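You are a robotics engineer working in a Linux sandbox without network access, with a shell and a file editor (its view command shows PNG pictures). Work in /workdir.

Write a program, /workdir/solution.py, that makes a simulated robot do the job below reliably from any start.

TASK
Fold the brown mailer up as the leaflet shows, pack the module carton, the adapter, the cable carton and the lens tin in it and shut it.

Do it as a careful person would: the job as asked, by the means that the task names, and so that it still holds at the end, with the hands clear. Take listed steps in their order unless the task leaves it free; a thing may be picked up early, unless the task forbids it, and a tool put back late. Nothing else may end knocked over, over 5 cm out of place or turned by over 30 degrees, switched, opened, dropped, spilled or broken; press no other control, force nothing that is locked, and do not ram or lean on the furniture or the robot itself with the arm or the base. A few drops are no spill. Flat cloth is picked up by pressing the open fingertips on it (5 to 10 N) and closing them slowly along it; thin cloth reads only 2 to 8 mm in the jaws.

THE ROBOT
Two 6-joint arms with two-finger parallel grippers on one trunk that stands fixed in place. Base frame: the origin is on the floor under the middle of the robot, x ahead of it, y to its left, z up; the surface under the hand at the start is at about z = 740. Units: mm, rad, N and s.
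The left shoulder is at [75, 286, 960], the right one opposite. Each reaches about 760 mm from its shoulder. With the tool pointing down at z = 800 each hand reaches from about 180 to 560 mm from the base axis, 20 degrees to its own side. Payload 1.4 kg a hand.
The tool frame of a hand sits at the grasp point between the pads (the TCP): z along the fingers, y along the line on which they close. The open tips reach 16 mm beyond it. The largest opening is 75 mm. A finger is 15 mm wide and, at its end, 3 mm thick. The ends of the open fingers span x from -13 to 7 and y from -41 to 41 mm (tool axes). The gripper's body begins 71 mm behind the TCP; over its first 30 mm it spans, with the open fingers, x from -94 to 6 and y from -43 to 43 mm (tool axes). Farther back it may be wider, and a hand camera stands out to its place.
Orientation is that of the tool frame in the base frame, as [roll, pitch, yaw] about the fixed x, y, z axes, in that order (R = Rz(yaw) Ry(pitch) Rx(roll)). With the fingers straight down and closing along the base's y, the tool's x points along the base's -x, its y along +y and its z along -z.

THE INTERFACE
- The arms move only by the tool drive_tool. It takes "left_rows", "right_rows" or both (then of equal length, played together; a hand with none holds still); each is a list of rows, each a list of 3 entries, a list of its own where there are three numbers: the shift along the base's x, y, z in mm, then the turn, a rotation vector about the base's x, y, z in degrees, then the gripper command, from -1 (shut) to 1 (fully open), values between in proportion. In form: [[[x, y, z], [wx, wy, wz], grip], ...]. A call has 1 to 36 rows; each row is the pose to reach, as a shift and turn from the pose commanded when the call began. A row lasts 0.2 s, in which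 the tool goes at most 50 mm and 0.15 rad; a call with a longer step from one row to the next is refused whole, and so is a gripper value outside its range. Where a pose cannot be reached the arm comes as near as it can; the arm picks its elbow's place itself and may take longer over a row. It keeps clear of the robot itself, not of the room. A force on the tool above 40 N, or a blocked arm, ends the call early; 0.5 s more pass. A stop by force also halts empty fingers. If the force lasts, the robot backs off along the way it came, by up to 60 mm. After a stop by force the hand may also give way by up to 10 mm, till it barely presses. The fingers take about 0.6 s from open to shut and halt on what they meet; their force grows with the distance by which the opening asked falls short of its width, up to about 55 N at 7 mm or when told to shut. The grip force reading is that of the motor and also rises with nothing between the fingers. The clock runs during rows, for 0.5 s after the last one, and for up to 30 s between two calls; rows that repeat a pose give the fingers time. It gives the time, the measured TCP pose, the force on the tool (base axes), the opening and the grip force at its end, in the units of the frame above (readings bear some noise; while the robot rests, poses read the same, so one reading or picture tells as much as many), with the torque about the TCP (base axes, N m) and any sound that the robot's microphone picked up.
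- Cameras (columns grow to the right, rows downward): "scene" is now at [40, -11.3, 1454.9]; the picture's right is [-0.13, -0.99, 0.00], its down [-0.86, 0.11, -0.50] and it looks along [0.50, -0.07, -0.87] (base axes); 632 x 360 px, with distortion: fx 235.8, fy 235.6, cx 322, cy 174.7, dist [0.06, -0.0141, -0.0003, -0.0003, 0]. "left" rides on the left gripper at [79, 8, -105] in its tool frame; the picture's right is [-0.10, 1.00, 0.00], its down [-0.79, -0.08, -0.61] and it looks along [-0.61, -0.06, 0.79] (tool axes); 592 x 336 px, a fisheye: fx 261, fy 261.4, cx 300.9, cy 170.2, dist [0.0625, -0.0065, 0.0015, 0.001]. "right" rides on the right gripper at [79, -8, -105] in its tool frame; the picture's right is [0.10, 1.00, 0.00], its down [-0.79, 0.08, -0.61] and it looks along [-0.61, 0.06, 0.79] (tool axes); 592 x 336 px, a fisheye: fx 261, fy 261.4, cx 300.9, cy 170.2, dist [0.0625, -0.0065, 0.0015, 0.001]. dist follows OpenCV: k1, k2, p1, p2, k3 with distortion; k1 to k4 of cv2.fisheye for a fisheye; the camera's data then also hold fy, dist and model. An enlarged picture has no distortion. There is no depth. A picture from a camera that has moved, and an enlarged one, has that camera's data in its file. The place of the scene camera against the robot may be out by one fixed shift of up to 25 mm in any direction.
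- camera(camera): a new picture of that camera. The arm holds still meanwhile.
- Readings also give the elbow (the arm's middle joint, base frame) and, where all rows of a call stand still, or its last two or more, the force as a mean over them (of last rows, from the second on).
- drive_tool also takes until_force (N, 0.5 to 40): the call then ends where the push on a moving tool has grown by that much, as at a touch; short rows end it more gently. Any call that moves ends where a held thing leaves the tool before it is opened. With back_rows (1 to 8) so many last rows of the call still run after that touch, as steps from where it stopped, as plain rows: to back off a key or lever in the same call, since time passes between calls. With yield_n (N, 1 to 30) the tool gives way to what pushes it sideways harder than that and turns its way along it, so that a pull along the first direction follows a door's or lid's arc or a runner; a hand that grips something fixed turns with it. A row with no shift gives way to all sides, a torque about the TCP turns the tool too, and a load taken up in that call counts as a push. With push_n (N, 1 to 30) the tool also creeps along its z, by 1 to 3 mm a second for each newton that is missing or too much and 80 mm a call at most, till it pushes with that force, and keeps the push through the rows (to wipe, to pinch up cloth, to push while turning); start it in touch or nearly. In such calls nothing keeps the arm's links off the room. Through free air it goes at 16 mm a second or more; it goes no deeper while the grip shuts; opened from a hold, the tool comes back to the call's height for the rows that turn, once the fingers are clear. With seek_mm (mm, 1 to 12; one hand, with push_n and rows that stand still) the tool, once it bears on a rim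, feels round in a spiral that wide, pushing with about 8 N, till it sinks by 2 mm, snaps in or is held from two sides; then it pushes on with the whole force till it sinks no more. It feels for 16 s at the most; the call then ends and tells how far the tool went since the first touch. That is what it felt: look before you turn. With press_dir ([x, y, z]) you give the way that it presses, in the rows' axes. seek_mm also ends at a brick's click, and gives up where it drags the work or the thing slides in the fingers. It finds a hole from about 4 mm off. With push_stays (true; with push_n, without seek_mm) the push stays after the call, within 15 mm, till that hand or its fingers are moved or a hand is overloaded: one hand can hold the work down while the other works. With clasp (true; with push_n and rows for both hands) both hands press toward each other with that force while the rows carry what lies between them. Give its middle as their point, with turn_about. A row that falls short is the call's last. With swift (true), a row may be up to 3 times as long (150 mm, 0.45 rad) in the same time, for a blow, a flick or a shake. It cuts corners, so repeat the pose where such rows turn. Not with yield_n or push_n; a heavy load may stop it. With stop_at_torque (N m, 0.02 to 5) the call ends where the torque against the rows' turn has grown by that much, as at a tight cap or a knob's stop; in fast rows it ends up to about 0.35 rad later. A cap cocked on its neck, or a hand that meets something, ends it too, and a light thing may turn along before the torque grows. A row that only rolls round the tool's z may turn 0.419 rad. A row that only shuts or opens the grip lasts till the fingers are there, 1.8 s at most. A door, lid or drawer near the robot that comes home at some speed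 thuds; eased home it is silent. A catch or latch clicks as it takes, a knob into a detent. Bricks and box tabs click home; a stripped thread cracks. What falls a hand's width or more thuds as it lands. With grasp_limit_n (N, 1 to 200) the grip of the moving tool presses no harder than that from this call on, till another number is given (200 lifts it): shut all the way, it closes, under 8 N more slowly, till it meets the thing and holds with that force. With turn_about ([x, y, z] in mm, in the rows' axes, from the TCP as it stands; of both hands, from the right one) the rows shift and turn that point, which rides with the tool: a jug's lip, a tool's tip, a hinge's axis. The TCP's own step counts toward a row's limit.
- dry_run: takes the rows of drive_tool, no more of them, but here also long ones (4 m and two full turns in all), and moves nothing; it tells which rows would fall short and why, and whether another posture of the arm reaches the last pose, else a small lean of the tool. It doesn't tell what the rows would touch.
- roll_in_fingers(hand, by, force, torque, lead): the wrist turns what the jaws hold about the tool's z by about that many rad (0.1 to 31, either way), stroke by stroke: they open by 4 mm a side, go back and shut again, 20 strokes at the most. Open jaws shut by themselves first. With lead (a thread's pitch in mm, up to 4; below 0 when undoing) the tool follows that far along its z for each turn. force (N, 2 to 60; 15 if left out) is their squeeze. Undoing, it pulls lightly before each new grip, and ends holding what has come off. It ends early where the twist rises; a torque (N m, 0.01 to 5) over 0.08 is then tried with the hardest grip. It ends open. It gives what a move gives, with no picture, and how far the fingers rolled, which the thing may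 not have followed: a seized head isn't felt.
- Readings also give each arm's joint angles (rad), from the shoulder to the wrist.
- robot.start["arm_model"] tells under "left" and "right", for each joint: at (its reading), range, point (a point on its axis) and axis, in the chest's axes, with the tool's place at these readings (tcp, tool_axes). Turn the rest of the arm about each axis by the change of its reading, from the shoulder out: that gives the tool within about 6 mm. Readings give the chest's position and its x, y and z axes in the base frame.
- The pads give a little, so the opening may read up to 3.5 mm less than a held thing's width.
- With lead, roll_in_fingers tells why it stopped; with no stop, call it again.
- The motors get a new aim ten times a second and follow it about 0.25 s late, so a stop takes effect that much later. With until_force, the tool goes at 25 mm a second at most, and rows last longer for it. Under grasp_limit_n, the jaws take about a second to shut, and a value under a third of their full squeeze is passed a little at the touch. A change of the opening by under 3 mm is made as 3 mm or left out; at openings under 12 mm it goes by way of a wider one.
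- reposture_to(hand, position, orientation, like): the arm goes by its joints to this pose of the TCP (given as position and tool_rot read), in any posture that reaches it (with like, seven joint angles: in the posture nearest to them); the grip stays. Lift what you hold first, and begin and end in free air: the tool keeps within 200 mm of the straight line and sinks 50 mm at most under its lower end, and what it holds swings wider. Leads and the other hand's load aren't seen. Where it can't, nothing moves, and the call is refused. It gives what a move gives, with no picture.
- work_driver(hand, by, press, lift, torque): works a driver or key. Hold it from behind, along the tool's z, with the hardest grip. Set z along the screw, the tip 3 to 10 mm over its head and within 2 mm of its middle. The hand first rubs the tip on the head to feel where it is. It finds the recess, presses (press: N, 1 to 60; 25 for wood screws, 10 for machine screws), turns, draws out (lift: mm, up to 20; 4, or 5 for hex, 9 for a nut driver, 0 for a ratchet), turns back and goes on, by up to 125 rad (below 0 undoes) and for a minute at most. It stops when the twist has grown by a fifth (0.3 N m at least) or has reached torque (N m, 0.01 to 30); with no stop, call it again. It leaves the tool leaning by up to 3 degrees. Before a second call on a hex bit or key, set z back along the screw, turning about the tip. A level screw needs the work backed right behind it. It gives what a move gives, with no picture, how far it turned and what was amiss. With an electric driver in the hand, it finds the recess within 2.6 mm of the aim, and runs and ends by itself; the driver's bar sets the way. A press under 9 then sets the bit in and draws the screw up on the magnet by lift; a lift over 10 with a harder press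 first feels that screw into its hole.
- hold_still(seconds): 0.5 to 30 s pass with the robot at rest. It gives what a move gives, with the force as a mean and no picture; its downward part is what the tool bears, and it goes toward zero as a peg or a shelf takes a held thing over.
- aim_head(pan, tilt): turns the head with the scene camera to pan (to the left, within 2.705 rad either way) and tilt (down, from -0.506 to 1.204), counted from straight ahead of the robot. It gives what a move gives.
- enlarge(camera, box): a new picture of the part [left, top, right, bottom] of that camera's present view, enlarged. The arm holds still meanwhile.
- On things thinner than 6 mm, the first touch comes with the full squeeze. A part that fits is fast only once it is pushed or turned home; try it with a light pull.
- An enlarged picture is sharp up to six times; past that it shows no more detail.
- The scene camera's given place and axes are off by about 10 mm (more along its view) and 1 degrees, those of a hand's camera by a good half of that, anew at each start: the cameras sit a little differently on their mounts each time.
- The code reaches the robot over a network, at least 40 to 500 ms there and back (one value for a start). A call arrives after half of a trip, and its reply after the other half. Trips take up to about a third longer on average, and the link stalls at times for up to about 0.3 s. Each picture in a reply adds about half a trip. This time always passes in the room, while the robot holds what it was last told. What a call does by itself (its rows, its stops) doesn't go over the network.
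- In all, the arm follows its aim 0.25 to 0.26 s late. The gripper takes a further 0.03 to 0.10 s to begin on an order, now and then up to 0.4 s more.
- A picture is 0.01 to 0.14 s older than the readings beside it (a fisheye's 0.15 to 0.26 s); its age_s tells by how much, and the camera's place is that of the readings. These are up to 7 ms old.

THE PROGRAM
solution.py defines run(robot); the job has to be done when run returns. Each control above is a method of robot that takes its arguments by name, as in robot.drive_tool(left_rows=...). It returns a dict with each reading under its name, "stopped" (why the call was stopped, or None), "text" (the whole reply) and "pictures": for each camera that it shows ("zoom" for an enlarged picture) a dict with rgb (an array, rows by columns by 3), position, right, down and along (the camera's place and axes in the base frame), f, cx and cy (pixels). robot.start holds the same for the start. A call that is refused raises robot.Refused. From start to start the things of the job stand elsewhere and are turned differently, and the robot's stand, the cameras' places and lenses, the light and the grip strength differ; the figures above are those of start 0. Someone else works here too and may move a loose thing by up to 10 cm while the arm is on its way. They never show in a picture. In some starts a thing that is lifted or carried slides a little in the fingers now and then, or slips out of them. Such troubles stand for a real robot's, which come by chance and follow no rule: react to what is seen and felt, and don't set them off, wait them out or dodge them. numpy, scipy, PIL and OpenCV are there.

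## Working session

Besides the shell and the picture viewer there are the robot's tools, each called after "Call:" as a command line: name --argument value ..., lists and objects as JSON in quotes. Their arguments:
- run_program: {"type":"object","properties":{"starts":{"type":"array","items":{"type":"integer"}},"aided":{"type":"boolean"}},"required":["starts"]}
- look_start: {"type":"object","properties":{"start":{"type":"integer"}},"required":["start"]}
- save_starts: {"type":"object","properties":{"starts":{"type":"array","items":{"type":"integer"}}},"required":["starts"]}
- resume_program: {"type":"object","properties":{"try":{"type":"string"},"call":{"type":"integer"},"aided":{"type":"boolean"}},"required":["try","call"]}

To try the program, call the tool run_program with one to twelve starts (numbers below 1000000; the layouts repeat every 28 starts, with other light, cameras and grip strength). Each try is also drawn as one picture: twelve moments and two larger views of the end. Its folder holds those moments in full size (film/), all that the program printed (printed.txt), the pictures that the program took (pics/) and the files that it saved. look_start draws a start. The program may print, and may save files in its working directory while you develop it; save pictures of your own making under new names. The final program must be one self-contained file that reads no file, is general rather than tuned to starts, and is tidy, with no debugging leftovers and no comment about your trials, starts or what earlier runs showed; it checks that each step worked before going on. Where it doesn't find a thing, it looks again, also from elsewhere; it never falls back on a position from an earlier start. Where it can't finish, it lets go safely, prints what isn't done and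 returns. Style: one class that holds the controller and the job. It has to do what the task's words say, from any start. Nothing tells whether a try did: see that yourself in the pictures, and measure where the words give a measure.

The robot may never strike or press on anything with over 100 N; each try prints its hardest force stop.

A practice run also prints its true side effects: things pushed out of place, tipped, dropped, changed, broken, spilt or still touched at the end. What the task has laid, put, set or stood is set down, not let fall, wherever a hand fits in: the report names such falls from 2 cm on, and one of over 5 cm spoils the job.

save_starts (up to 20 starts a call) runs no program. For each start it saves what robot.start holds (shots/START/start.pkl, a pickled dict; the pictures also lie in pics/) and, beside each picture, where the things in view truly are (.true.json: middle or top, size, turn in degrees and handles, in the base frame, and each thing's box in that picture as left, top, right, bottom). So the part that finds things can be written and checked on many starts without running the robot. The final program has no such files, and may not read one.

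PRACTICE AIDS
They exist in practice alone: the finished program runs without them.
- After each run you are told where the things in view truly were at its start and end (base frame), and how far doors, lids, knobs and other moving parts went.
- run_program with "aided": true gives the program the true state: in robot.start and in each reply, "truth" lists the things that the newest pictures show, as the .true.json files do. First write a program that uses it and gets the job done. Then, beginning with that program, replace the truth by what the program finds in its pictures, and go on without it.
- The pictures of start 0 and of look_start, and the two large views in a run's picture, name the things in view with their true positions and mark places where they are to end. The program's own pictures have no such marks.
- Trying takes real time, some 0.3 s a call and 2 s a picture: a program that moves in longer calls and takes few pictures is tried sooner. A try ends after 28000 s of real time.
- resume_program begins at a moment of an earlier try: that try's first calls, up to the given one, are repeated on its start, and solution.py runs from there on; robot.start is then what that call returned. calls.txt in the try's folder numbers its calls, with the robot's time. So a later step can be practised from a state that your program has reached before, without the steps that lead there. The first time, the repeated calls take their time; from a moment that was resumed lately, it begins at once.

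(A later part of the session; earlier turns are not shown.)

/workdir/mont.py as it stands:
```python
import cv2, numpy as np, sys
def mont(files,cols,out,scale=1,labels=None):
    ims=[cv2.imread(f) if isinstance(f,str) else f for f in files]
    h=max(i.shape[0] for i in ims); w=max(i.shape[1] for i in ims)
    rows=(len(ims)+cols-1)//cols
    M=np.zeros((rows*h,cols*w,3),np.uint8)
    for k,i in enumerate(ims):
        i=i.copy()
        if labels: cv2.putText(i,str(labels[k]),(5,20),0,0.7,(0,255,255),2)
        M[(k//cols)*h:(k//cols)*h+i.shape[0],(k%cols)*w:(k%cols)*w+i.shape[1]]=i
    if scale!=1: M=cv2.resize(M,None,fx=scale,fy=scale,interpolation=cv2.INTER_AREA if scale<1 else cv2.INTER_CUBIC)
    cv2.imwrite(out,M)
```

```bash
cd /workdir; ls -R runs/003_start7; head -c 3000 runs/003_start7/printed.txt; cat runs/003_start7/calls.txt
```

```text
runs/003_start7:
calls.txt
film
film.png
pics
printed.txt
solution.py

runs/003_start7/film:
00_0s.png
01_0s.png
02_0s.png
03_2s.png
04_2s.png
05_2s.png
06_2s.png
07_2s.png
08_2s.png
09_2s.png
10_2s.png
11_2s.png

runs/003_start7/pics:
000_left.json
000_left.png
000_right.json
000_right.png
000_scene.json
000_scene.png
001_zoom.json
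001_zoom.png
002_zoom.json
002_zoom.png
004_scene.json
004_scene.png
3.65 times; it has an f, cx and cy of its own
{'position': array([  34.7,   20.3, 1452. ]), 'right': array([ 0.2443, -0.9697,  0.    ]), 'down': array([-0.8558, -0.2156, -0.4702]), 'along': array([ 0.456 ,  0.1149, -0.8825]), 'f': 916.6, 'cx': -23.3, 'cy': 622.6, 'age_s': 0.025} (357, 632, 3)
{'position': array([  34.7,   20.3, 1452. ]), 'right': array([ 0.2443, -0.9697,  0.    ]), 'down': array([-0.8558, -0.2156, -0.4702]), 'along': array([ 0.456 ,  0.1149, -0.8825]), 'f': 693.2, 'cx': 79.0, 'cy': 232.4, 'age_s': 0.021} (357, 632, 3)
clock: 2.1
left_position: [291.8, 412.7, 985.7]
left_tool_rot: [3.134, -0.005, 3.142]
left_force: [-0.2, 0.4, -1.1]
left_moment: [-0.02, 0.02, -0.02]
left_finger_gap: 74.9
left_gripper_force: 0.0
left_joint angles: [-0.382, 0.099, 0.0, 1.7, 1.346, 1.58, -0.382]
left_elbow: [103.1, 316.9, 1222.9]
right_position: [221.7, -506.1, 975.8]
right_tool_rot: [-3.126, -0.002, 3.14]
right_force: [0.6, 0.8, 0.5]
right_moment: [0.02, 0.0, 0.01]
right_finger_gap: 74.9
right_gripper_force: 0.2
right_joint angles: [-0.78, 0.065, 0.0, 1.777, 1.292, 1.583, -0.778]
right_elbow: [85.9, -325.7, 1222.9]
chest position: [0.1, -0.2, 959.9]
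chest axes: [[1.0, 0.0, 0.0], [0.0, 1.0, 0.0], [0.0, 0.0, 1.0]]
head pan, tilt: [-0.15, 0.7] dict_keys([])
[{"name": "brown mailer", "centre": [457.0, -149.0, 741.0], "size": [196.0, 113.0, 3.0], "yaw": -82.0, "tilt": 0, "foot_top_z": [740.0, 743.0]}, {"name": "module carton", "centre": [434.0, 144.0, 752.0], "size": [42.0, 66.0, 24.0], "yaw": 95.0, "tilt": 0, "foot_top_z": [740.0, 764.0]}, {"name": "brown mailer inside", "top": [461.0, -148.0, 743.0], "size": [152.0, 86.0], "yaw": -82.0}, {"name": "adapter", "centre": [546.0, 165.0, 749.0], "size": [40.0, 58.0, 18.0], "yaw": -14.0, "tilt": 0, "foot_top_z": [740.0, 758.0]}, {"name": "cable carton", "centre": [726.0, -362.0, 748.0], "size": [38.0, 58.0, 17.0], "yaw": -165.0, "tilt": 0, "foot_top_z": [740.0, 757.0]}, {"name": "lens tin", "centre": [604.0, -345.0, 750.0], "size": [38.0, 38.0, 20.0], "yaw": -71.0, "tilt": 0, "foot_top_z": [740.0, 760.0]}, {"name": "power lead", "centre": [455.0, 452.0, 742.0], "corners": [[383.0, 469.0, 742.0], [380.0, 433.0, 742.0], [548.0, 428.0, 746.0], [548.0, 477.0, 746.0]], "top_z": 746.0}, {"name": "power lead", "centre": [455.0, 357.0, 742.0], "corners": [[383.0, 374.0, 742.0], [380.0, 338.0, 742.0], [548.0, 333.0, 746.0], [548.0, 382.0, 746.0]], "top_z": 746.0}, {"name": "brown mailer right front ear", "centre": [390.0, -279.0, 741.0], "handles": [[397.0, -298.0, 741.0]], "moves": "turns", "axis": [-0.99, -0.14, 0.0], "pivot": [384.0, -255.0, 741.0], "now": -0.0, "shut_open": [90.0, 0.0]}, {"name": "power plug", "centre": [569.0, 428.0, 746.0], "size": [12.0, 12.0, 46.0], "yaw": -90.0, "tilt": 90, "foot_top_z": [740.0, 752.0]}, {"name": "power plug", "centre": [569.0, 382.0, 746.0], "size": [12.0, 12.0, 46.0], "yaw": -90.0, "tilt": 90, "foot_top_z": [740.0, 752.0]}, {"name": "power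 plug", "centre": [569.0, 477.0, 741 0.1 s enlarge
2 0.5 s enlarge
3 2.1 s aim_head
4 2.3 s camera
```

View /workdir/runs/003_start7/pics/001_zoom.png

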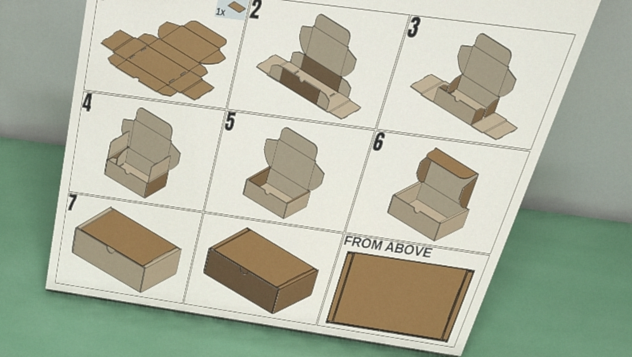

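View /workdir/runs/003_start7/pics/002_zoom.png

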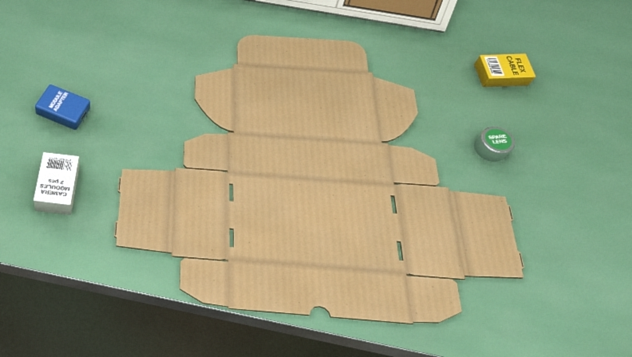

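View /workdir/runs/003_start7/film.png

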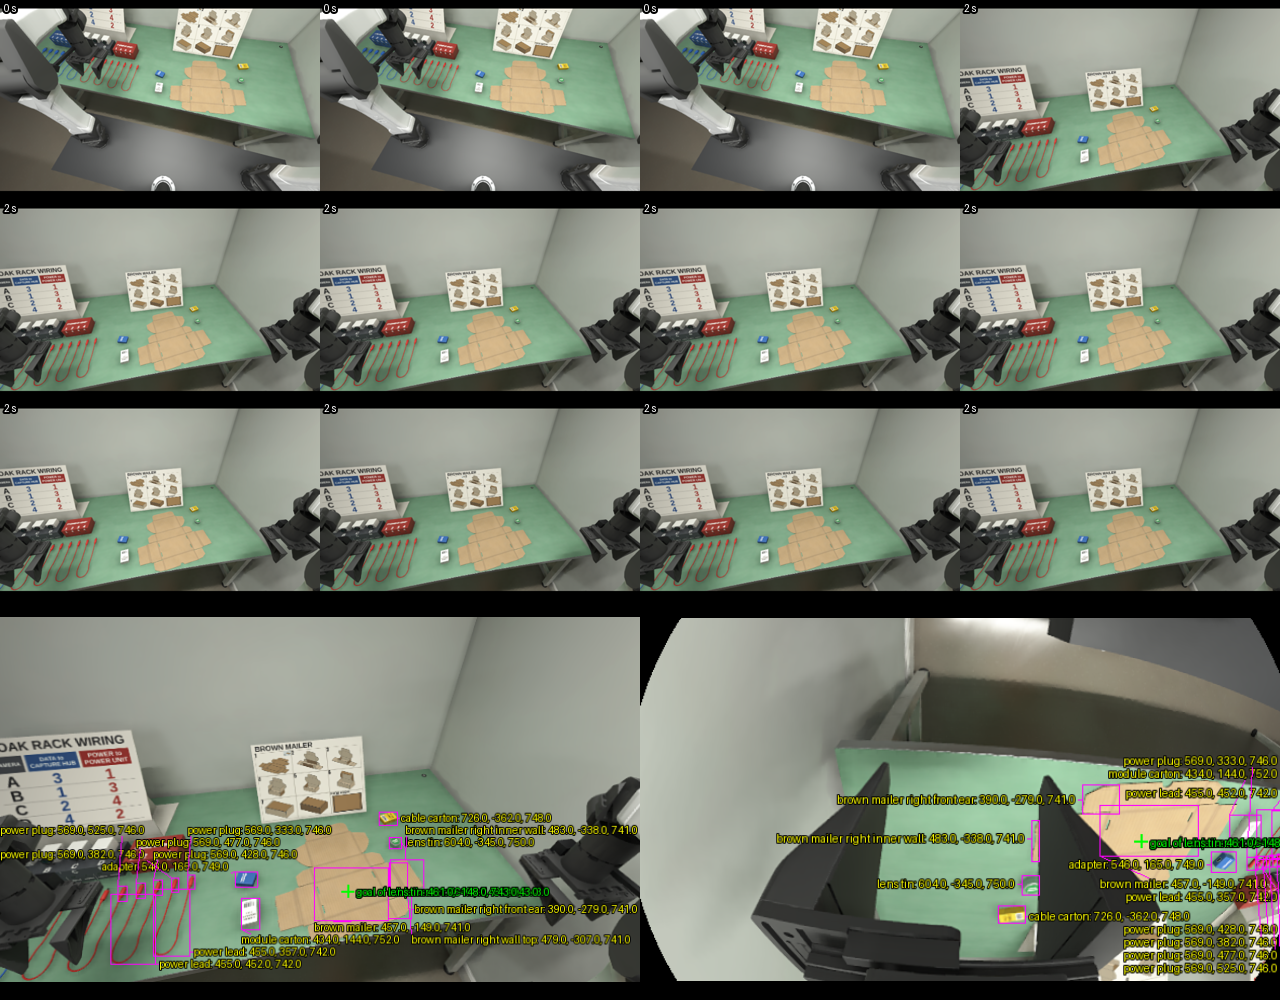

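View /workdir/runs/003_start7/pics/004_scene.png

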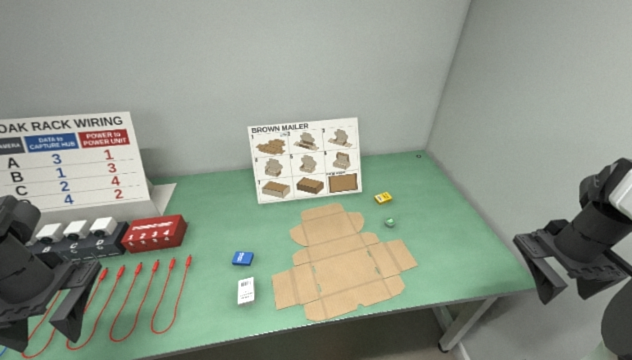

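```bash
cd /workdir; cat > geo.py <<'E'
import json,numpy as np,collections
acc=collections.defaultdict(list)
for i in range(28):
    T={}
    for c in ['scene','left','right']:
        for t in json.load(open(f'shots/{i}/pics/000_{c}.true.json'))['things']: T[t['name']]=t
    m=T['brown mailer']; c=np.array(m['centre']); a=np.radians(m['yaw'])
    R=np.array([[np.cos(a),-np.sin(a),0],[np.sin(a),np.cos(a),0],[0,0,1]])
    for n,t in T.items():
        if n.startswith('brown mailer '):
            for k in ['centre','pivot','top']:
                if k in t: acc[n,k].append(R.T@(np.array(t[k])-c))
            if 'handles' in t: acc[n,'handle'].append(R.T@(np.array(t['handles'][0])-c))
            if 'axis' in t: acc[n,'axis'].append(R.T@(np.array(t['axis'])))
            if 'now' in t: acc[n,'now'].append(np.array([t['now']]))
for k in sorted(acc): print(k,len(acc[k]),np.round(np.mean(acc[k],0),1),np.round(np.std(acc[k],0),1))
E
python3 geo.py
python3 -c "
import cv2
im=cv2.imread('runs/003_start7/pics/001_zoom.png'); cv2.imwrite('tmp/a.png',cv2.resize(im,None,fx=2.5,fy=2.5,interpolation=cv2.INTER_CUBIC))
im=cv2.imread('runs/003_start7/pics/002_zoom.png'); cv2.imwrite('tmp/b.png',cv2.resize(im,None,fx=2.5,fy=2.5,interpolation=cv2.INTER_CUBIC))"
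```

```text
('brown mailer back wall', 'axis') 13 [1. 0. 0.] [0. 0. 0.]
('brown mailer back wall', 'centre') 13 [-0.1 85.8  0. ] [0.6 0.3 0. ]
('brown mailer back wall', 'now') 13 [0.] [0.]
('brown mailer back wall', 'pivot') 13 [-0.3 56.6  0. ] [0.4 0.3 0. ]
('brown mailer front wall', 'axis') 20 [-1. -0.  0.] [0. 0. 0.]
('brown mailer front wall', 'centre') 20 [  0.1 -85.3   0. ] [0.4 0.4 0. ]
('brown mailer front wall', 'now') 20 [0.] [0.]
('brown mailer front wall', 'pivot') 20 [  0.1 -56.5   0. ] [0.5 0.4 0. ]
('brown mailer inside', 'top') 28 [-0.  4.  2.] [0.4 0.3 0. ]
('brown mailer left back ear', 'axis') 15 [-0.  1.  0.] [0. 0. 0.]
('brown mailer left back ear', 'centre') 15 [-119.9   84.2    0. ] [0.7 0.6 0. ]
('brown mailer left back ear', 'handle') 15 [-139.3   80.2    0. ] [0.5 0.7 0. ]
('brown mailer left back ear', 'now') 15 [0.] [0.]
('brown mailer left back ear', 'pivot') 15 [-95.   86.3   0. ] [0.7 0.6 0. ]
('brown mailer left front ear', 'axis') 20 [-0.  1.  0.] [0. 0. 0.]
('brown mailer left front ear', 'centre') 20 [-119.7  -84.3    0. ] [0.6 0.7 0. ]
('brown mailer left front ear', 'handle') 20 [-139.4  -80.3    0. ] [0.5 0.7 0. ]
('brown mailer left front ear', 'now') 20 [0.] [0.]
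('brown mailer left front ear', 'pivot') 20 [-94.8 -86.2   0. ] [0.5 0.5 0. ]
('brown mailer left inner wall', 'axis') 20 [-0.  1.  0.] [0. 0. 0.]
('brown mailer left inner wall', 'centre') 20 [-191.6   -0.2    0. ] [0.4 0.9 0. ]
('brown mailer left inner wall', 'handle') 20 [-2.124e+02 -1.000e-01  0.000e+00] [0.4 1.  0. ]
('brown mailer left inner wall', 'now') 20 [0.] [0.]
('brown mailer left inner wall', 'pivot') 20 [-163.1   -0.     0. ] [0.4 0.8 0. ]
('brown mailer left lid wing', 'axis') 10 [-0.  1.  0.] [0. 0. 0.]
('brown mailer left lid wing', 'centre') 10 [-108.2  170.4    0. ] [1.  0.5 0. ]
('brown mailer left lid wing', 'handle') 10 [-128.1  182.     0. ] [1.1 0.7 0. ]
('brown mailer left lid wing', 'now') 10 [0.] [0.]
('brown mailer left lid wing', 'pivot') 10 [-87.1 167.9   0. ] [1.  0.6 0. ]
('brown mailer left outer wall', 'axis') 21 [-0.  1.  0.] [0. 0. 0.]
('brown mailer left outer wall', 'centre') 21 [-127.4    0.     0. ] [0.4 0.6 0. ]
('brown mailer left outer wall', 'now') 21 [0.] [0.]
('brown mailer left outer wall', 'pivot') 21 [-98.3  -0.1   0. ] [0.4 0.5 0. ]
('brown mailer left wall top', 'axis') 21 [-0.  1.  0.] [0. 0. 0.]
('brown mailer left wall top', 'centre') 21 [-159.9    0.     0. ] [0.4 0.8 0. ]
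('brown mailer left wall top', 'now') 21 [0.] [0.]
('brown mailer left wall top', 'pivot') 21 [-1.561e+02 -1.000e-01  0.000e+00] [0.4 0.7 0. ]
('brown mailer lid', 'axis') 6 [1. 0. 0.] [0. 0. 0.]
('brown mailer lid', 'centre') 6 [ -0.2 169.6   0. ] [1.1 0.4 0. ]
('brown mailer lid', 'now') 6 [0.] [0.]
('brown mailer lid', 'pivot') 6 [-1.000e-01  1.147e+02  0.000e+00] [0.9 0.4 0. ]
('brown mailer right back ear', 'axis') 9 [ 0. -1.  0.] [0. 0. 0.]
('brown mailer right back ear', 'centre') 9 [119.7  84.4   0. ] [0.5 0.9 0. ]
('brown mailer right back ear', 'handle') 9 [139.5  80.2   0. ] [0.6 0.8 0. ]
('brown mailer right back ear', 'now') 9 [0.] [0.]
('brown mailer right back ear', 'pivot') 9 [95.  86.2  0. ] [0.7 0.7 0. ]
('brown mailer right front ear', 'axis') 24 [ 0. -1.  0.] [0. 0. 0.]
('brown mailer right front ear', 'centre') 24 [119.8 -84.    0. ] [0.5 0.7 0. ]
('brown mailer right front ear', 'handle') 24 [139.4 -80.1   0. ] [0.5 0.8 0. ]
('brown mailer right front ear', 'now') 24 [0.] [0.]
('brown mailer right front ear', 'pivot') 24 [ 94.9 -86.2   0. ] [0.5 0.6 0. ]
('brown mailer right inner wall', 'axis') 20 [ 0. -1.  0.] [0. 0. 0.]
('brown mailer right inner wall', 'centre') 20 [191.6  -0.2   0. ] [0.6 1.  0. ]
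('brown mailer right inner wall', 'handle') 20 [ 2.123e+02 -1.000e-01  0.000e+00] [0.4 1.2 0. ]
('brown mailer right inner wall', 'now') 20 [0.] [0.]
('brown mailer right inner wall', 'pivot') 20 [163.1  -0.    0. ] [0.4 1.  0. ]
('brown mailer right lid wing', 'axis') 4 [-0. -1.  0.] [0. 0. 0.]
('brown mailer right lid wing', 'centre') 4 [108.7 170.3   0. ] [1.2 0.8 0. ]
('brown mailer right lid wing', 'handle') 4 [128.3 181.6   0. ] [1.2 1.  0. ]
('brown mailer right lid wing', 'now') 4 [0.] [0.]
('brown mailer right lid wing', 'pivot') 4 [ 87.6 167.7   0. ] [1.1 0.8 0. ]
('brown mailer right outer wall', 'axis') 19 [ 0. -1.  0.] [0. 0. 0.]
('brown mailer right outer wall', 'centre') 19 [1.274e+02 1.000e-01 0.000e+00] [0.5 0.7 0. ]
('brown mailer right outer wall', 'now') 19 [0.] [0.]
('brown mailer right outer wall', 'pivot') 19 [98.2  0.   0. ] [0.5 0.6 0. ]
('brown mailer right wall top', 'axis') 18 [ 0. -1.  0.] [0. 0. 0.]
('brown mailer right wall top', 'centre') 18 [ 1.599e+02 -1.000e-01  0.000e+00] [0.5 1.  0. ]
('brown mailer right wall top', 'now') 18 [0.] [0.]
('brown mailer right wall top', 'pivot') 18 [ 1.563e+02 -1.000e-01  0.000e+00] [0.5 1.  0. ]
('brown mailer tuck flap', 'axis') 4 [ 1. -0.  0.] [0. 0. 0.]
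('brown mailer tuck flap', 'centre') 4 [  0.6 249.8   0. ] [1.4 0.3 0. ]
('brown mailer tuck flap', 'handle') 4 [  0.3 267.5   0. ] [1.5 0.1 0. ]
('brown mailer tuck flap', 'now') 4 [0.] [0.]
('brown mailer tuck flap', 'pivot') 4 [  0.3 224.2   0. ] [1.2 0.2 0. ]
```

View /workdir/tmp/a.png

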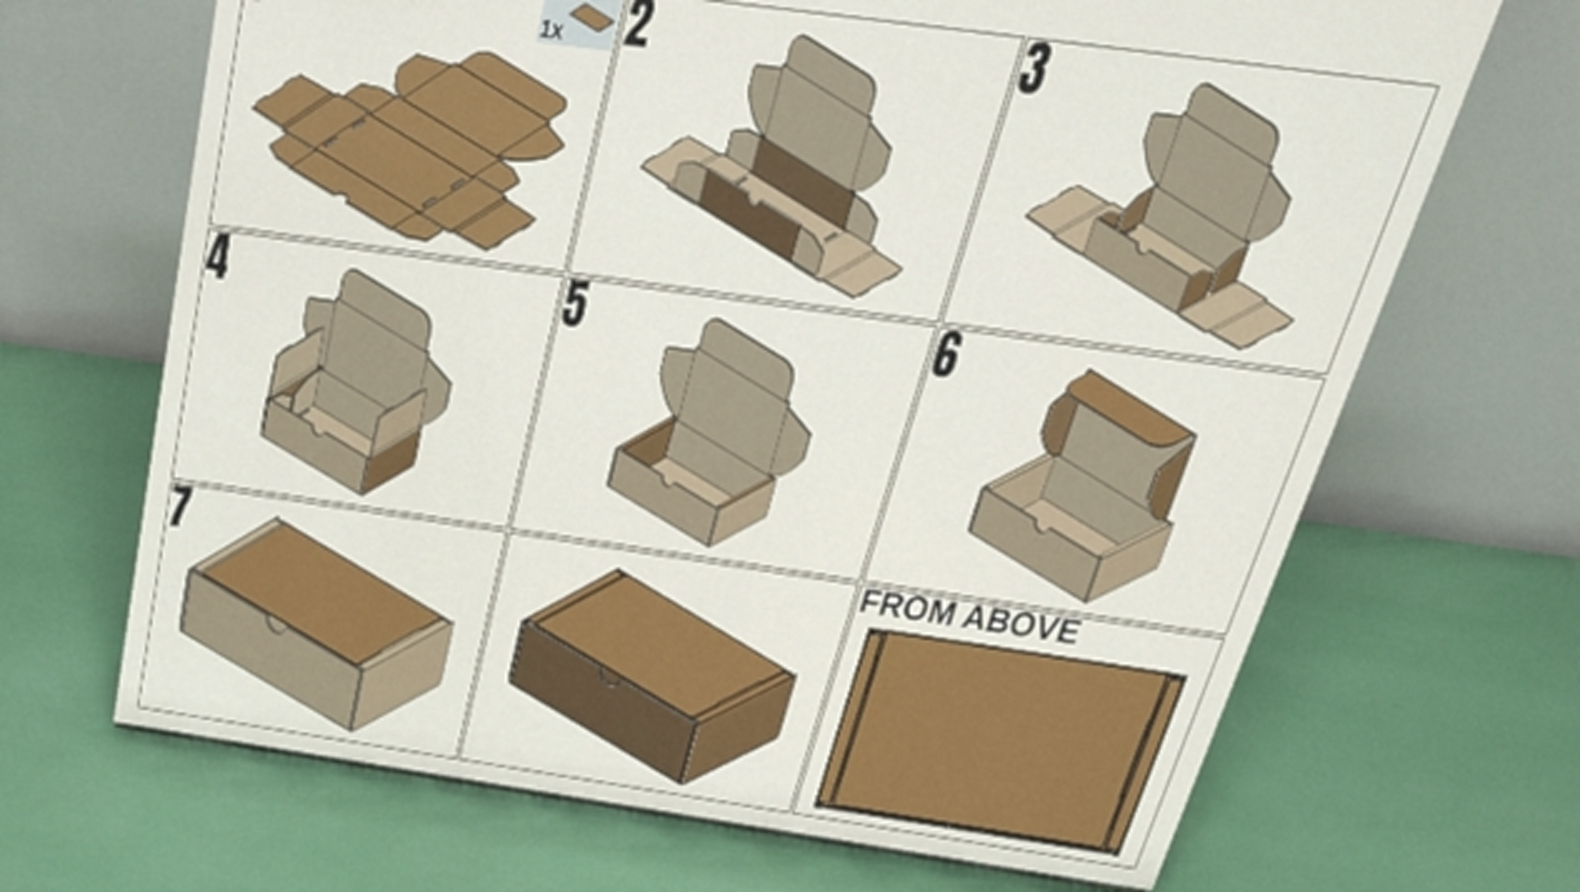

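```bash
cd /workdir; pip list 2>/dev/null; which gcc g++ cc; cat > solution.py <<'E'
import numpy as np, pickle, time
from scipy.spatial.transform import Rotation as Ro
def pose(r,h): return np.array(r[h+'_position']), Ro.from_euler('xyz',r[h+'_tool_rot'])
def rows(p0,R0,p1,R1,g,n):
    w=(R1*R0.inv()).as_rotvec(degrees=True)
    return [[list((p1-p0)*k/n),list(w*k/n),g] for k in range(1,n+1)]
def run(robot):
    s=robot.start
    pl,Rl=pose(s,'left'); pr,Rr=pose(s,'right')
    D=Ro.from_matrix(np.diag([-1,1,-1.]))
    t=time.time()
    pl1=np.array([380,120,1000.]); pr1=np.array([380,-120,1000.])
    Rl1=Ro.from_euler('x',-80,degrees=True)*D; Rr1=Ro.from_euler('x',80,degrees=True)*D
    L=rows(pl,Rl,pl1,Rl1,1,16); R=rows(pr,Rr,pr1,Rr1,-1,16)
    d=robot.dry_run(left_rows=L,right_rows=R); print(d)
    r=robot.drive_tool(left_rows=L,right_rows=R)
    print(time.time()-t, r.keys(), r['pictures'].keys()); print(r['text'])
    robot.aim_head(pan=0,tilt=0.95)
    robot.camera(camera='scene'); robot.camera(camera='left'); robot.camera(camera='right')
    robot.enlarge(camera='scene',box=[200,110,440,246])
    print(time.time()-t)
    Rl2=Ro.from_euler('y',90,degrees=True)*Rl1; Rr2=Ro.from_euler('y',-90,degrees=True)*Rr1
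    L=rows(pl1,Rl1,pl1,Rl2,1,12); R=rows(pr1,Rr1,pr1,Rr2,-1,12)
    d=robot.dry_run(left_rows=L,right_rows=R); print(d)
    r=robot.drive_tool(left_rows=L,right_rows=R); print(r['text'])
    robot.enlarge(camera='scene',box=[200,110,440,246])
    print(time.time()-t)
E
```

```text
which: no gcc in (/usr/local/sbin:/usr/local/bin:/usr/sbin:/usr/bin:/sbin:/bin)
which: no g++ in (/usr/local/sbin:/usr/local/bin:/usr/sbin:/usr/bin:/sbin:/bin)
which: no cc in (/usr/local/sbin:/usr/local/bin:/usr/sbin:/usr/bin:/sbin:/bin)
```

Call:
run_program --starts '[7]'

```text
start 7: the program ran to its end; ended at 10 s after 10 calls; force stops 0; side effects: none; picture: runs/004_start7/film.png
truly, at the start (base frame, mm): brown mailer middle [457.0, -149.0, 741.0], turned -82.0 degrees; module carton middle [434.0, 144.0, 752.0], turned 95.0 degrees; brown mailer inside top [461.0, -148.0, 743.0], turned -82.0 degrees; adapter middle [546.0, 165.0, 749.0], turned -14.0 degrees; cable carton middle [726.0, -362.0, 748.0], turned -165.0 degrees; lens tin middle [604.0, -345.0, 750.0], turned -71.0 degrees; power lead middle [455.0, 452.0, 742.0]; power lead middle [455.0, 357.0, 742.0]; brown mailer right front ear middle [390.0, -279.0, 741.0], turned to -0.0 degrees (shut 90.0, open 0.0); power plug middle [569.0, 428.0, 746.0], turned -90.0 degrees; power plug middle [569.0, 382.0, 746.0], turned -90.0 degrees; power plug middle [569.0, 477.0, 746.0], turned -90.0 degrees; power plug middle [569.0, 333.0, 746.0], turned -90.0 degrees; power plug middle [569.0, 525.0, 746.0], turned -90.0 degrees; brown mailer right inner wall middle [483.0, -338.0, 741.0], turned to 0.0 degrees (shut 90.0, open 0.0); brown mailer right wall top middle [479.0, -307.0, 741.0],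 turned to 0.0 degrees (shut 90.0, open 0.0)
truly, at the end (base frame, mm): brown mailer middle [457.0, -149.0, 741.0], turned -82.0 degrees; module carton middle [434.0, 144.0, 752.0], turned 95.0 degrees; brown mailer inside top [461.0, -148.0, 743.0], turned -82.0 degrees; adapter middle [546.0, 165.0, 749.0], turned -14.0 degrees; cable carton middle [726.0, -362.0, 748.0], turned -165.0 degrees; lens tin middle [604.0, -345.0, 750.0], turned -71.0 degrees; brown mailer front wall middle [372.0, -161.0, 741.0], turned to 0.0 degrees (shut 90.0, open 0.0); brown mailer left inner wall middle [430.0, 41.0, 741.0], turned to 0.0 degrees (shut 90.0, open 0.0); brown mailer left front ear middle [357.0, -42.0, 741.0], turned to -0.0 degrees (shut 90.0, open 0.0); brown mailer left wall top middle [434.0, 10.0, 741.0], turned to 0.0 degrees (shut 90.0, open 0.0); brown mailer left outer wall middle [439.0, -22.0, 741.0], turned to -0.0 degrees (shut 90.0, open 0.0); brown mailer right front ear middle [390.0, -279.0, 741.0], turned to -0.0 degrees (shut 90.0, open 0.0); brown mailer back wall middle [542.0, -137.0, 741.0], turned to -0.0 degrees (shut 90.0, open 0.0); brown mailer left back ear middle [523.0, -18.0, 741.0], turned to 0.0 degrees (shut 90.0, open 0.0); brown mailer right outer wall middle [474.0, -275.0, 741.0], turned to -0.0 degrees (shut 90.0, open 0.0); brown mailer right wall top middle [479.0, -307.0, 741.0], turned to 0.0 degrees (shut 90.0, open 0.0)
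truly, parts that move: brown mailer right front ear turns from 90 (shut) to 0 (open) degrees: -0 at the start, -0 to -0 on the way, -0 at the end; brown mailer right inner wall turns from 90 (shut) to 0 (open) degrees: 0 at the start, 0 to 0 on the way, 0 at the end; brown mailer right wall top turns from 90 (shut) to 0 (open) degrees: 0 at the start, 0 to 0 on the way, 0 at the end; brown mailer front wall turns from 90 (shut) to 0 (open) degrees: 0 at the start, 0 to 0 on the way, 0 at the end; brown mailer left inner wall turns from 90 (shut) to 0 (open) degrees: 0 at the start, 0 to 0 on the way, 0 at the end; brown mailer left front ear turns from 90 (shut) to 0 (open) degrees: -0 at the start, -0 to -0 on the way, -0 at the end; brown mailer left wall top turns from 90 (shut) to 0 (open) degrees: 0 at the start, 0 to 0 on the way, 0 at the end; brown mailer left outer wall turns from 90 (shut) to 0 (open) degrees: -0 at the start, -0 to -0 on the way, -0 at the end
chest axes', 'head pan, tilt', 'pictures']) dict_keys([])
clock: 4.2
left_position: [383.1, 121.6, 997.9]
left_tool_rot: [-1.75, -0.002, -3.14]
left_force: [-2.6, -0.8, 0.4]
left_moment: [0.09, 0.0, 0.02]
left_finger_gap: 74.9
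left_gripper_force: 0.0
left_joint angles: [0.04, 0.393, 0.0, 1.843, 0.682, 0.185, 0.229]
left_elbow: [181.3, 295.2, 1204.0]
right_position: [381.7, -122.7, 999.8]
right_tool_rot: [1.751, 0.004, 3.14]
right_force: [1.5, -2.5, 1.4]
right_moment: [-0.11, 0.01, 0.0]
right_finger_gap: 0.0
right_gripper_force: 43.6
right_joint angles: [0.037, 0.386, 0.0, 1.845, 0.696, 0.183, 0.215]
right_elbow: [179.0, -296.0, 1204.9]
left joints allow a turn about the tool's z of: [2.443, -1.92]
right joints allow a turn about the tool's z of: [1.92, -2.443]
chest position: [0.1, -0.2, 959.9]
chest axes: [[1.0, 0.0, 0.0], [0.0, 1.0, 0.0], [0.0, 0.0, 1.0]]
head pan, tilt: [0.246, 1.082]
6.5442094802856445
{'stopped': None, 'text': 'left hand would fall short: row 8, 9, 10, 11, 12 (row 8: joint 4 at its end (1 is at the shoulder); short by 3.0 mm and 0.07 rad; no clear posture reaches the last pose from here; it does with the tool turned by [0.262, -0.052, 0.0] rad about the base axes)', 'left hand would fall short': 'row 8, 9, 10, 11, 12 (row 8: joint 4 at its end (1 is at the shoulder); short by 3.0 mm and 0.07 rad; no clear posture reaches the last pose from here; it does with the tool turned by [0.262, -0.052, 0.0] rad about the base axes)', 'pictures': {}}
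clock: 9.5
left_position: [381.4, 118.1, 998.0]
left_tool_rot: [-1.754, -0.925, -3.128]
left_force: [0.7, -0.6, -0.5]
left_moment: [0.04, -0.23, -0.02]
left_finger_gap: 74.9
left_gripper_force: 0.0
left_joint angles: [0.047, 0.717, 0.0, 1.587, 1.499, 0.14, 0.267]
left_elbow: [253.0, 291.0, 1159.0]
left hand out of reach, approached as far as the arm can: row 8 (row 8: joint 4 at its end (1 is at the shoulder); short by 2.0 mm and 0.07 rad)
right_position: [380.8, -121.1, 999.0]
right_tool_rot: [1.737, 1.037, 3.135]
right_force: [4.2, -0.5, 0.2]
right_moment: [0.0, 0.09, 0.02]
right_finger_gap: 0.0
right_gripper_force: 43.7
right_joint angles: [0.047, 0.087, 0.0, 2.325, -0.436, 0.213, 0.129]
right_elbow: [103.1, -297.9, 1223.0]
left joints allow a turn about the tool's z of: [0.873, -1.745]
right joints allow a turn about the tool's z of: [1.92, -2.269]
chest position: [0.1, -0.2, 959.9]
chest axes: [[1.0, 0.0, 0.0], [0.0, 1.0, 0.0], [0.0, 0.0, 1.0]]
head pan, tilt: [-0.002, 0.948]
8.664335250854492
```

```bash
cd /workdir; ls runs/004_start7/pics | grep png; python3 -c "
from mont import *
import glob
f=sorted(glob.glob('runs/004_start7/pics/*.png'))[3:]
mont(f,2,'tmp/a.png',1.2)"; head -c 700 runs/004_start7/printed.txt
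```

```text
000_left.png
000_right.png
000_scene.png
005_scene.png
006_left.png
007_right.png
008_zoom.png
011_zoom.png
{'stopped': None, 'text': 'every row is in reach', 'every row is in reach': '', 'pictures': {}}
2.0337159633636475 dict_keys(['stopped', 'text', 'clock', 'left_position', 'left_tool_rot', 'left_force', 'left_moment', 'left_finger_gap', 'left_gripper_force', 'left_joint angles', 'left_elbow', 'right_position', 'right_tool_rot', 'right_force', 'right_moment', 'right_finger_gap', 'right_gripper_force', 'right_joint angles', 'right_elbow', "left joints allow a turn about the tool's z of", "right joints allow a turn about the tool's z of", 'chest position', 'chest axes', 'head pan, tilt', 'pictures']) dict_keys([])
clock: 4.2
left_position: [383.1, 121.6, 997.9]
left_tool_rot: [-1.75, -0.002, -3.
```

View /workdir/tmp/a.png

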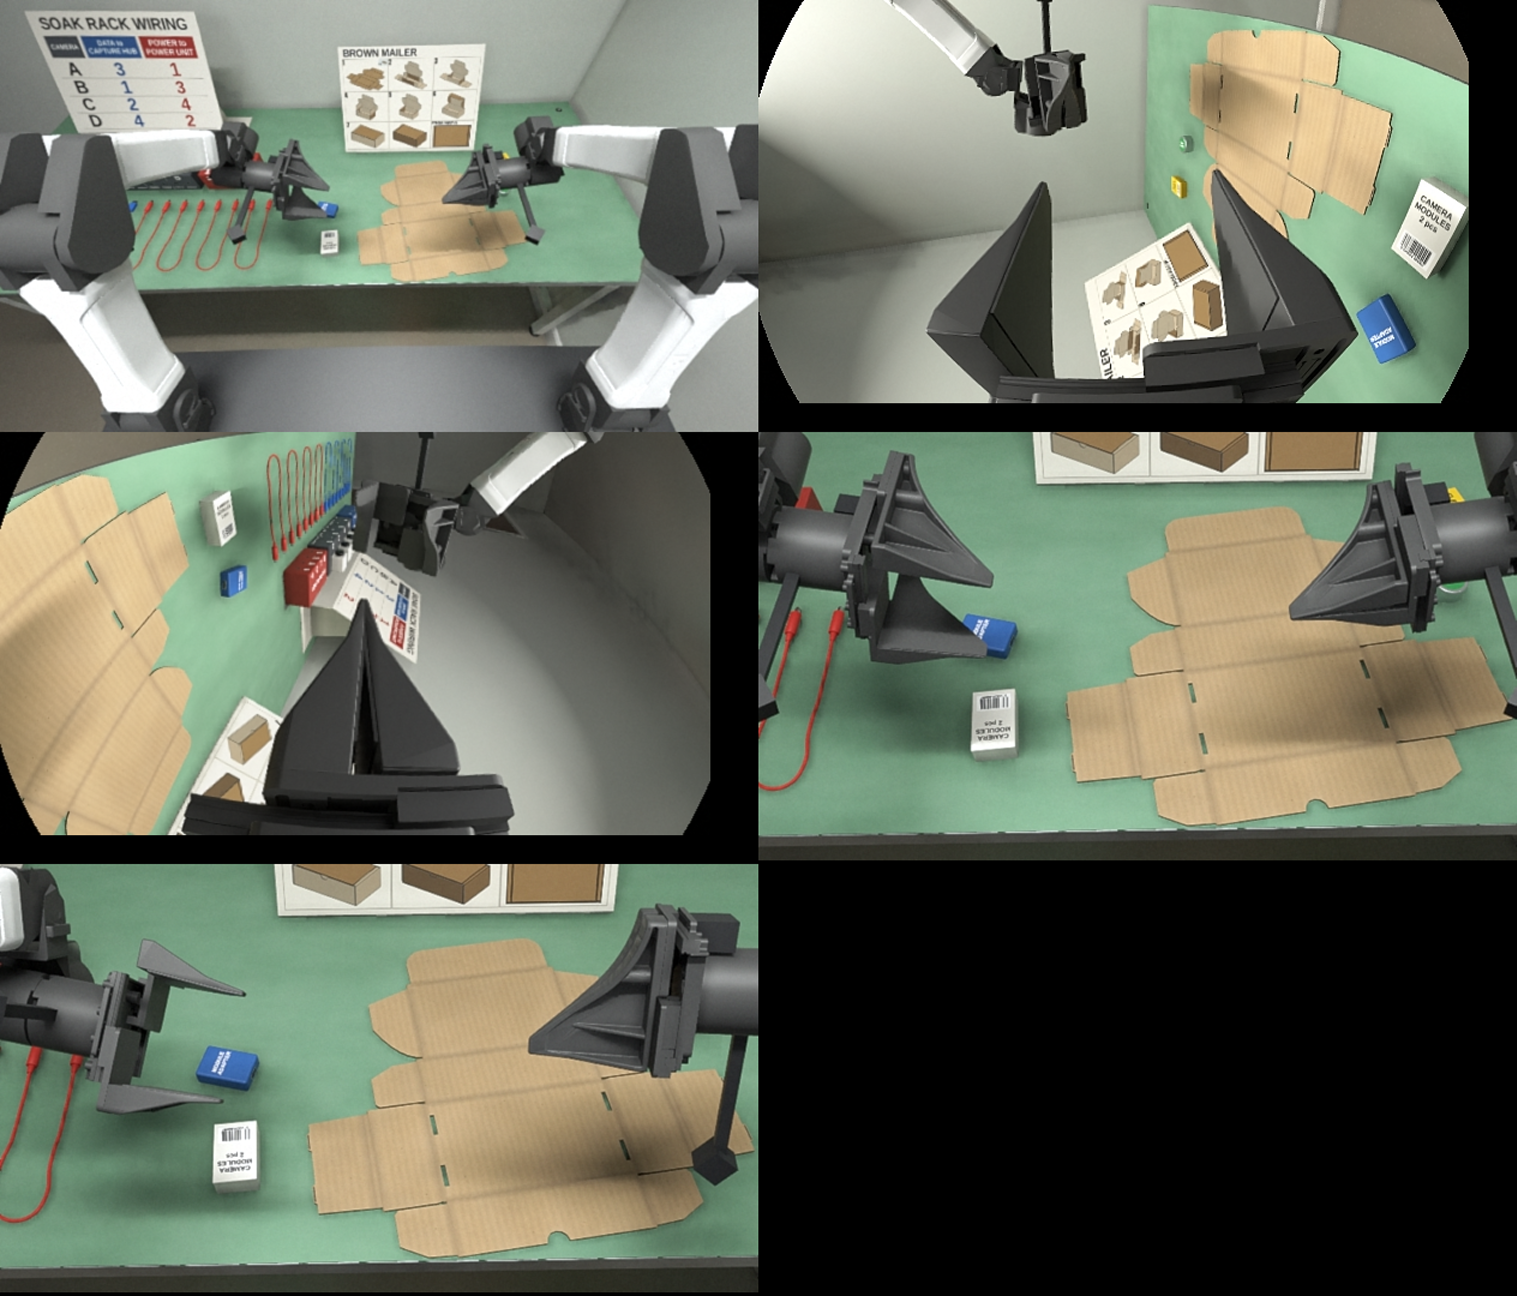

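```bash
cd /workdir; cat > lib.py <<'E'
import numpy as np, cv2, pickle, time, json
from scipy.spatial.transform import Rotation as Ro
from scipy.optimize import least_squares
def rv(v): return cv2.Rodrigues(np.asarray(v,float))[0]
def logm(R): return Ro.from_matrix(R).as_rotvec()
def Rx(d): return rv([np.radians(d),0,0])
def Ry(d): return rv([0,np.radians(d),0])
def Rz(d): return rv([0,0,np.radians(d)])
def T(R=np.eye(3),p=(0,0,0)):
    M=np.eye(4); M[:3,:3]=R; M[:3,3]=p; return M
def inv(M): return T(M[:3,:3].T,-M[:3,:3].T@M[:3,3])
def ap(M,P): return np.asarray(P,float)@M[:3,:3].T+M[:3,3]
DOWN=np.diag([-1.,1,-1])
J=[0,1,3,4,5,6]
def read_pose(r,h): return T(Ro.from_euler('xyz',r[h+'_tool_rot']).as_matrix(),r[h+'_position'])
def read_q(r,h): return np.array(r[h+'_joint angles'])[J]
class Arm:
    def __init__(s,m,chest):
        s.at=np.array(m['at'])[J]; s.lim=np.array(m['range'])[J]
        s.pt=np.array(m['point'])[J]+chest; a=np.array(m['axis'])[J]; s.ax=a/np.linalg.norm(a,axis=1)[:,None]
        R=np.array(m['tool_axes']).T; u,_,v=np.linalg.svd(R); s.T0=T(u@v,np.array(m['tcp'])+chest)
    def chain(s,q):
        M=np.eye(4); P=[];A=[]
        for i in range(6):
            P.append(ap(M,s.pt[i])); A.append(M[:3,:3]@s.ax[i])
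            R=rv(s.ax[i]*(q[i]-s.at[i])); M=M@T(R,s.pt[i]-R@s.pt[i])
        return M@s.T0,np.array(P),np.array(A)
    def fk(s,q): return s.chain(q)[0]
    def jac(s,q):
        M,P,A=s.chain(q); return np.vstack([np.cross(A,M[:3,3]-P).T,A.T]),M
    def ik(s,G,q0,n=40):
        q=np.array(q0,float); W=np.array([1,1,1,200,200,200.])
        for _ in range(n):
            Jm,M=s.jac(q); e=np.r_[G[:3,3]-M[:3,3],logm(G[:3,:3]@M[:3,:3].T)]*W
            if np.abs(e).max()<0.02: break
            Jw=Jm*W[:,None]; d=np.linalg.solve(Jw.T@Jw+25*np.eye(6),Jw.T@e)
            q=np.clip(q+d*min(1,0.4/max(np.abs(d).max(),1e-9)),s.lim[:,0],s.lim[:,1])
        return q,np.linalg.norm(e)
class Cam:
    def __init__(s,d):
        R=np.array([d['right'],d['down'],d['along']],float).T; u,_,v=np.linalg.svd(R)
        s.T=T(u@v,d['position']); s.f=np.array([d['f'],d.get('fy',d['f'])]); s.c=np.array([d['cx'],d['cy']])
        s.dist=d.get('dist'); s.model=d.get('model'); s.rgb=d.get('rgb')
    def pix(s,Q):
        if s.model=='fisheye':
            r=np.hypot(Q[...,0],Q[...,1])+1e-9; t=np.arctan2(r,Q[...,2]); k=s.dist; t2=t*t
            xy=Q[...,:2]*(t*(1+t2*(k[0]+t2*(k[1]+t2*(k[2]+t2*k[3]))))/r)[...,None]
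        else:
            xy=Q[...,:2]/np.maximum(Q[...,2:],1e-3)
            if s.model:
                k=s.dist; x,y=xy[...,0],xy[...,1]; r2=np.minimum(x*x+y*y,4); g=1+k[0]*r2+k[1]*r2*r2+k[4]*r2**3
                xy=np.stack([x*g+2*k[2]*x*y+k[3]*(r2+2*x*x),y*g+k[2]*(r2+2*y*y)+2*k[3]*x*y],-1)
        return xy*s.f+s.c
    def proj(s,P,Tc=None): return s.pix(ap(inv(s.T if Tc is None else Tc),P))
def load_cam(path):
    d=json.load(open(path+'.json')); d['rgb']=cv2.imread(path+'.png')[...,::-1].copy(); return Cam(d)
def rectify(cam,B,x0,x1,y0,y1,s,z=0,Tc=None):
    X,Y=np.meshgrid(np.arange(x0,x1,1/s),np.arange(y1,y0,-1/s))
    uv=cam.proj(ap(B,np.stack([X,Y,0*X+z],-1)),Tc).astype(np.float32)
    return cv2.remap(cam.rgb,uv[...,0],uv[...,1],cv2.INTER_CUBIC)
E
cat > build.py <<'E'
import sys,re
out=''
for f in sys.argv[1:]:
    out+=re.sub(r'^from (lib|vis|ctl|model) import \*\n','',open(f).read(),flags=re.M)+'\n'
open('solution.py','w').write(out)
E
cat > e1.py <<'E'
from lib import *
def run(robot):
    s=robot.start
    arms={h:Arm(s['arm_model'][h],np.array(s['chest position'])) for h in('left','right')}
    cmd={h:read_pose(s,h) for h in arms}; log=[]
    def go(h,G,g):
        C=cmd[h]; d=G[:3,3]-C[:3,3]; w=logm(G[:3,:3]@C[:3,:3].T)
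        n=int(max(np.linalg.norm(d)/35,np.linalg.norm(w)/0.12))+1
        rows=[[list(d*k/n),list(np.degrees(w)*k/n),g] for k in range(1,n+1)]; rows+=rows[-1:]*2
        r=robot.drive_tool(**{h+'_rows':rows}); cmd[h]=G
        if r['stopped'] or 'reach' in r['text']: print(r['text'])
        return r
    robot.aim_head(pan=-0.3,tilt=1.0)
    r=robot.camera(camera='scene'); c=Cam(r['pictures']['scene']); B=T(Rz(-82),[457,-149,741])
    for u in(-110,110):
        for v in(-50,80,210):
            p=c.proj(ap(B,[u,v,0])); robot.enlarge(camera='scene',box=[int(p[0]-53),int(p[1]-30),int(p[0]+53),int(p[1]+30)])
    rng=np.random.default_rng(0)
    for h in('right','left'):
        home=cmd[h]; q=read_q(s,h); k=0
        while k<22:
            sg=1 if h=='left' else -1
            R=Rz(rng.uniform(-70,70)-sg*25)@Ry(rng.uniform(-20,35))@Rx(rng.uniform(-35,35))@DOWN
            G=T(R,[rng.uniform(360,520),-149+sg*rng.uniform(-20,160),rng.uniform(810,900)])
            q1,e=arms[h].ik(G,q)
            if e>0.5 or (np.minimum(q1-arms[h].lim[:,0],arms[h].lim[:,1]-q1)<0.12).any(): continue
            q=q1; k+=1
            r=go(h,G,1 if k%2 else -1); r=robot.camera(camera=h)|{'r':r}
            log.append((h,G,r))
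        go(h,home,1)
    pickle.dump((s,log),open('log.pkl','wb'))
E
python3 build.py lib.py e1.py
```

```text
(no output)
```

Call:
run_program --starts '[7]'

```text
start 7: the program ran to its end; ended at 159 s after 98 calls; force stops 0; side effects: none; picture: runs/005_start7/film.png
truly, at the start (base frame, mm): brown mailer middle [457.0, -149.0, 741.0], turned -82.0 degrees; module carton middle [434.0, 144.0, 752.0], turned 95.0 degrees; brown mailer inside top [461.0, -148.0, 743.0], turned -82.0 degrees; adapter middle [546.0, 165.0, 749.0], turned -14.0 degrees; cable carton middle [726.0, -362.0, 748.0], turned -165.0 degrees; lens tin middle [604.0, -345.0, 750.0], turned -71.0 degrees; power lead middle [455.0, 452.0, 742.0]; power lead middle [455.0, 357.0, 742.0]; brown mailer right front ear middle [390.0, -279.0, 741.0], turned to -0.0 degrees (shut 90.0, open 0.0); power plug middle [569.0, 428.0, 746.0], turned -90.0 degrees; power plug middle [569.0, 382.0, 746.0], turned -90.0 degrees; power plug middle [569.0, 477.0, 746.0], turned -90.0 degrees; power plug middle [569.0, 333.0, 746.0], turned -90.0 degrees; power plug middle [569.0, 525.0, 746.0], turned -90.0 degrees; brown mailer right inner wall middle [483.0, -338.0, 741.0], turned to 0.0 degrees (shut 90.0, open 0.0); brown mailer right wall top middle [479.0, -307.0, 741.0], turned to 0.0 degrees (shut 90.0, open 0.0)
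truly, at the end (base frame, mm): brown mailer middle [455.0, -148.0, 742.0], turned -82.0 degrees; module carton middle [434.0, 144.0, 752.0], turned 95.0 degrees; brown mailer inside top [459.0, -147.0, 743.0], turned -82.0 degrees; adapter middle [546.0, 165.0, 749.0], turned -14.0 degrees; cable carton middle [726.0, -362.0, 748.0], turned -165.0 degrees; lens tin middle [604.0, -345.0, 750.0], turned -71.0 degrees; power lead middle [455.0, 357.0, 742.0]; power lead middle [455.0, 452.0, 742.0]; brown mailer right front ear middle [389.0, -279.0, 742.0], turned to 0.0 degrees (shut 90.0, open 0.0); brown mailer right inner wall middle [483.0, -338.0, 742.0], turned to 0.0 degrees (shut 90.0, open 0.0); power plug middle [569.0, 382.0, 746.0], turned -90.0 degrees; power plug middle [569.0, 428.0, 746.0], turned -90.0 degrees; power plug middle [569.0, 333.0, 746.0], turned -90.0 degrees; power plug middle [569.0, 477.0, 746.0], turned -90.0 degrees; brown mailer right wall top middle [478.0, -306.0, 742.0], turned to 0.0 degrees (shut 90.0, open 0.0); power plug middle [569.0, 525.0, 746.0], turned -90.0 degrees
truly, parts that move: brown mailer right front ear turns from 90 (shut) to 0 (open) degrees: -0 at the start, -0 to -0 on the way, 0 at the end; brown mailer right inner wall turns from 90 (shut) to 0 (open) degrees: 0 at the start, 0 to 0 on the way, 0 at the end; brown mailer right wall top turns from 90 (shut) to 0 (open) degrees: 0 at the start, 0 to 0 on the way, 0 at the end; brown mailer right outer wall turns from 90 (shut) to 0 (open) degrees: -0 at the start, -0 to -0 on the way, 0 at the end; brown mailer front wall turns from 90 (shut) to 0 (open) degrees: 0 at the start, 0 to 0 on the way, -0 at the end; brown mailer right back ear turns from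 90 (shut) to 0 (open) degrees: 0 at the start, 0 to 0 on the way, 0 at the end; brown mailer back wall turns from 90 (shut) to 0 (open) degrees: -0 at the start, -0 to -0 on the way, -0 at the end; brown mailer left front ear turns from 90 (shut) to 0 (open) degrees: -0 at the start, -0 to -0 on the way, 0 at the end
clock: 98.5
left_position: [468.9, -24.3, 844.6]
left_tool_rot: [3.094, 0.185, 2.309]
left_force: [-2.6, 2.1, -2.3]
left_moment: [-0.71, -0.8, -0.01]
left_finger_gap: 74.9
left_gripper_force: 0.0
left_joint angles: [0.689, 1.267, 0.0, 0.347, 1.339, 1.59, -0.141]
left_elbow: [269.8, 127.0, 1039.2]
left hand out of reach, approached as far as the arm can: row 7 (row 7: joint 4 at its end (1 is at the shoulder); short by 4.0 mm and 0.052 rad)
right_position: [222.9, -504.8, 974.5]
right_tool_rot: [-3.127, 0.004, 3.133]
right_force: [-0.7, 0.5, 0.4]
right_moment: [-0.03, -0.05, 0.0]
right_finger_gap: 74.5
right_gripper_force: 0.0
right_joint angles: [-0.777, 0.061, 0.0, 1.784, 1.285, 1.578, -0.77]
right_elbow: [86.1, -324.9, 1223.1]
left joints allow a turn about the tool's z of: [1.92, -2.269]
chest position: [0.1, -0.2, 959.9]
chest axes: [[1.0, 0.0, 0.0], [0.0, 1.0, 0.0], [0.0, 0.0, 1.0]]
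head pan, tilt: [-0.302, 0.998]
```

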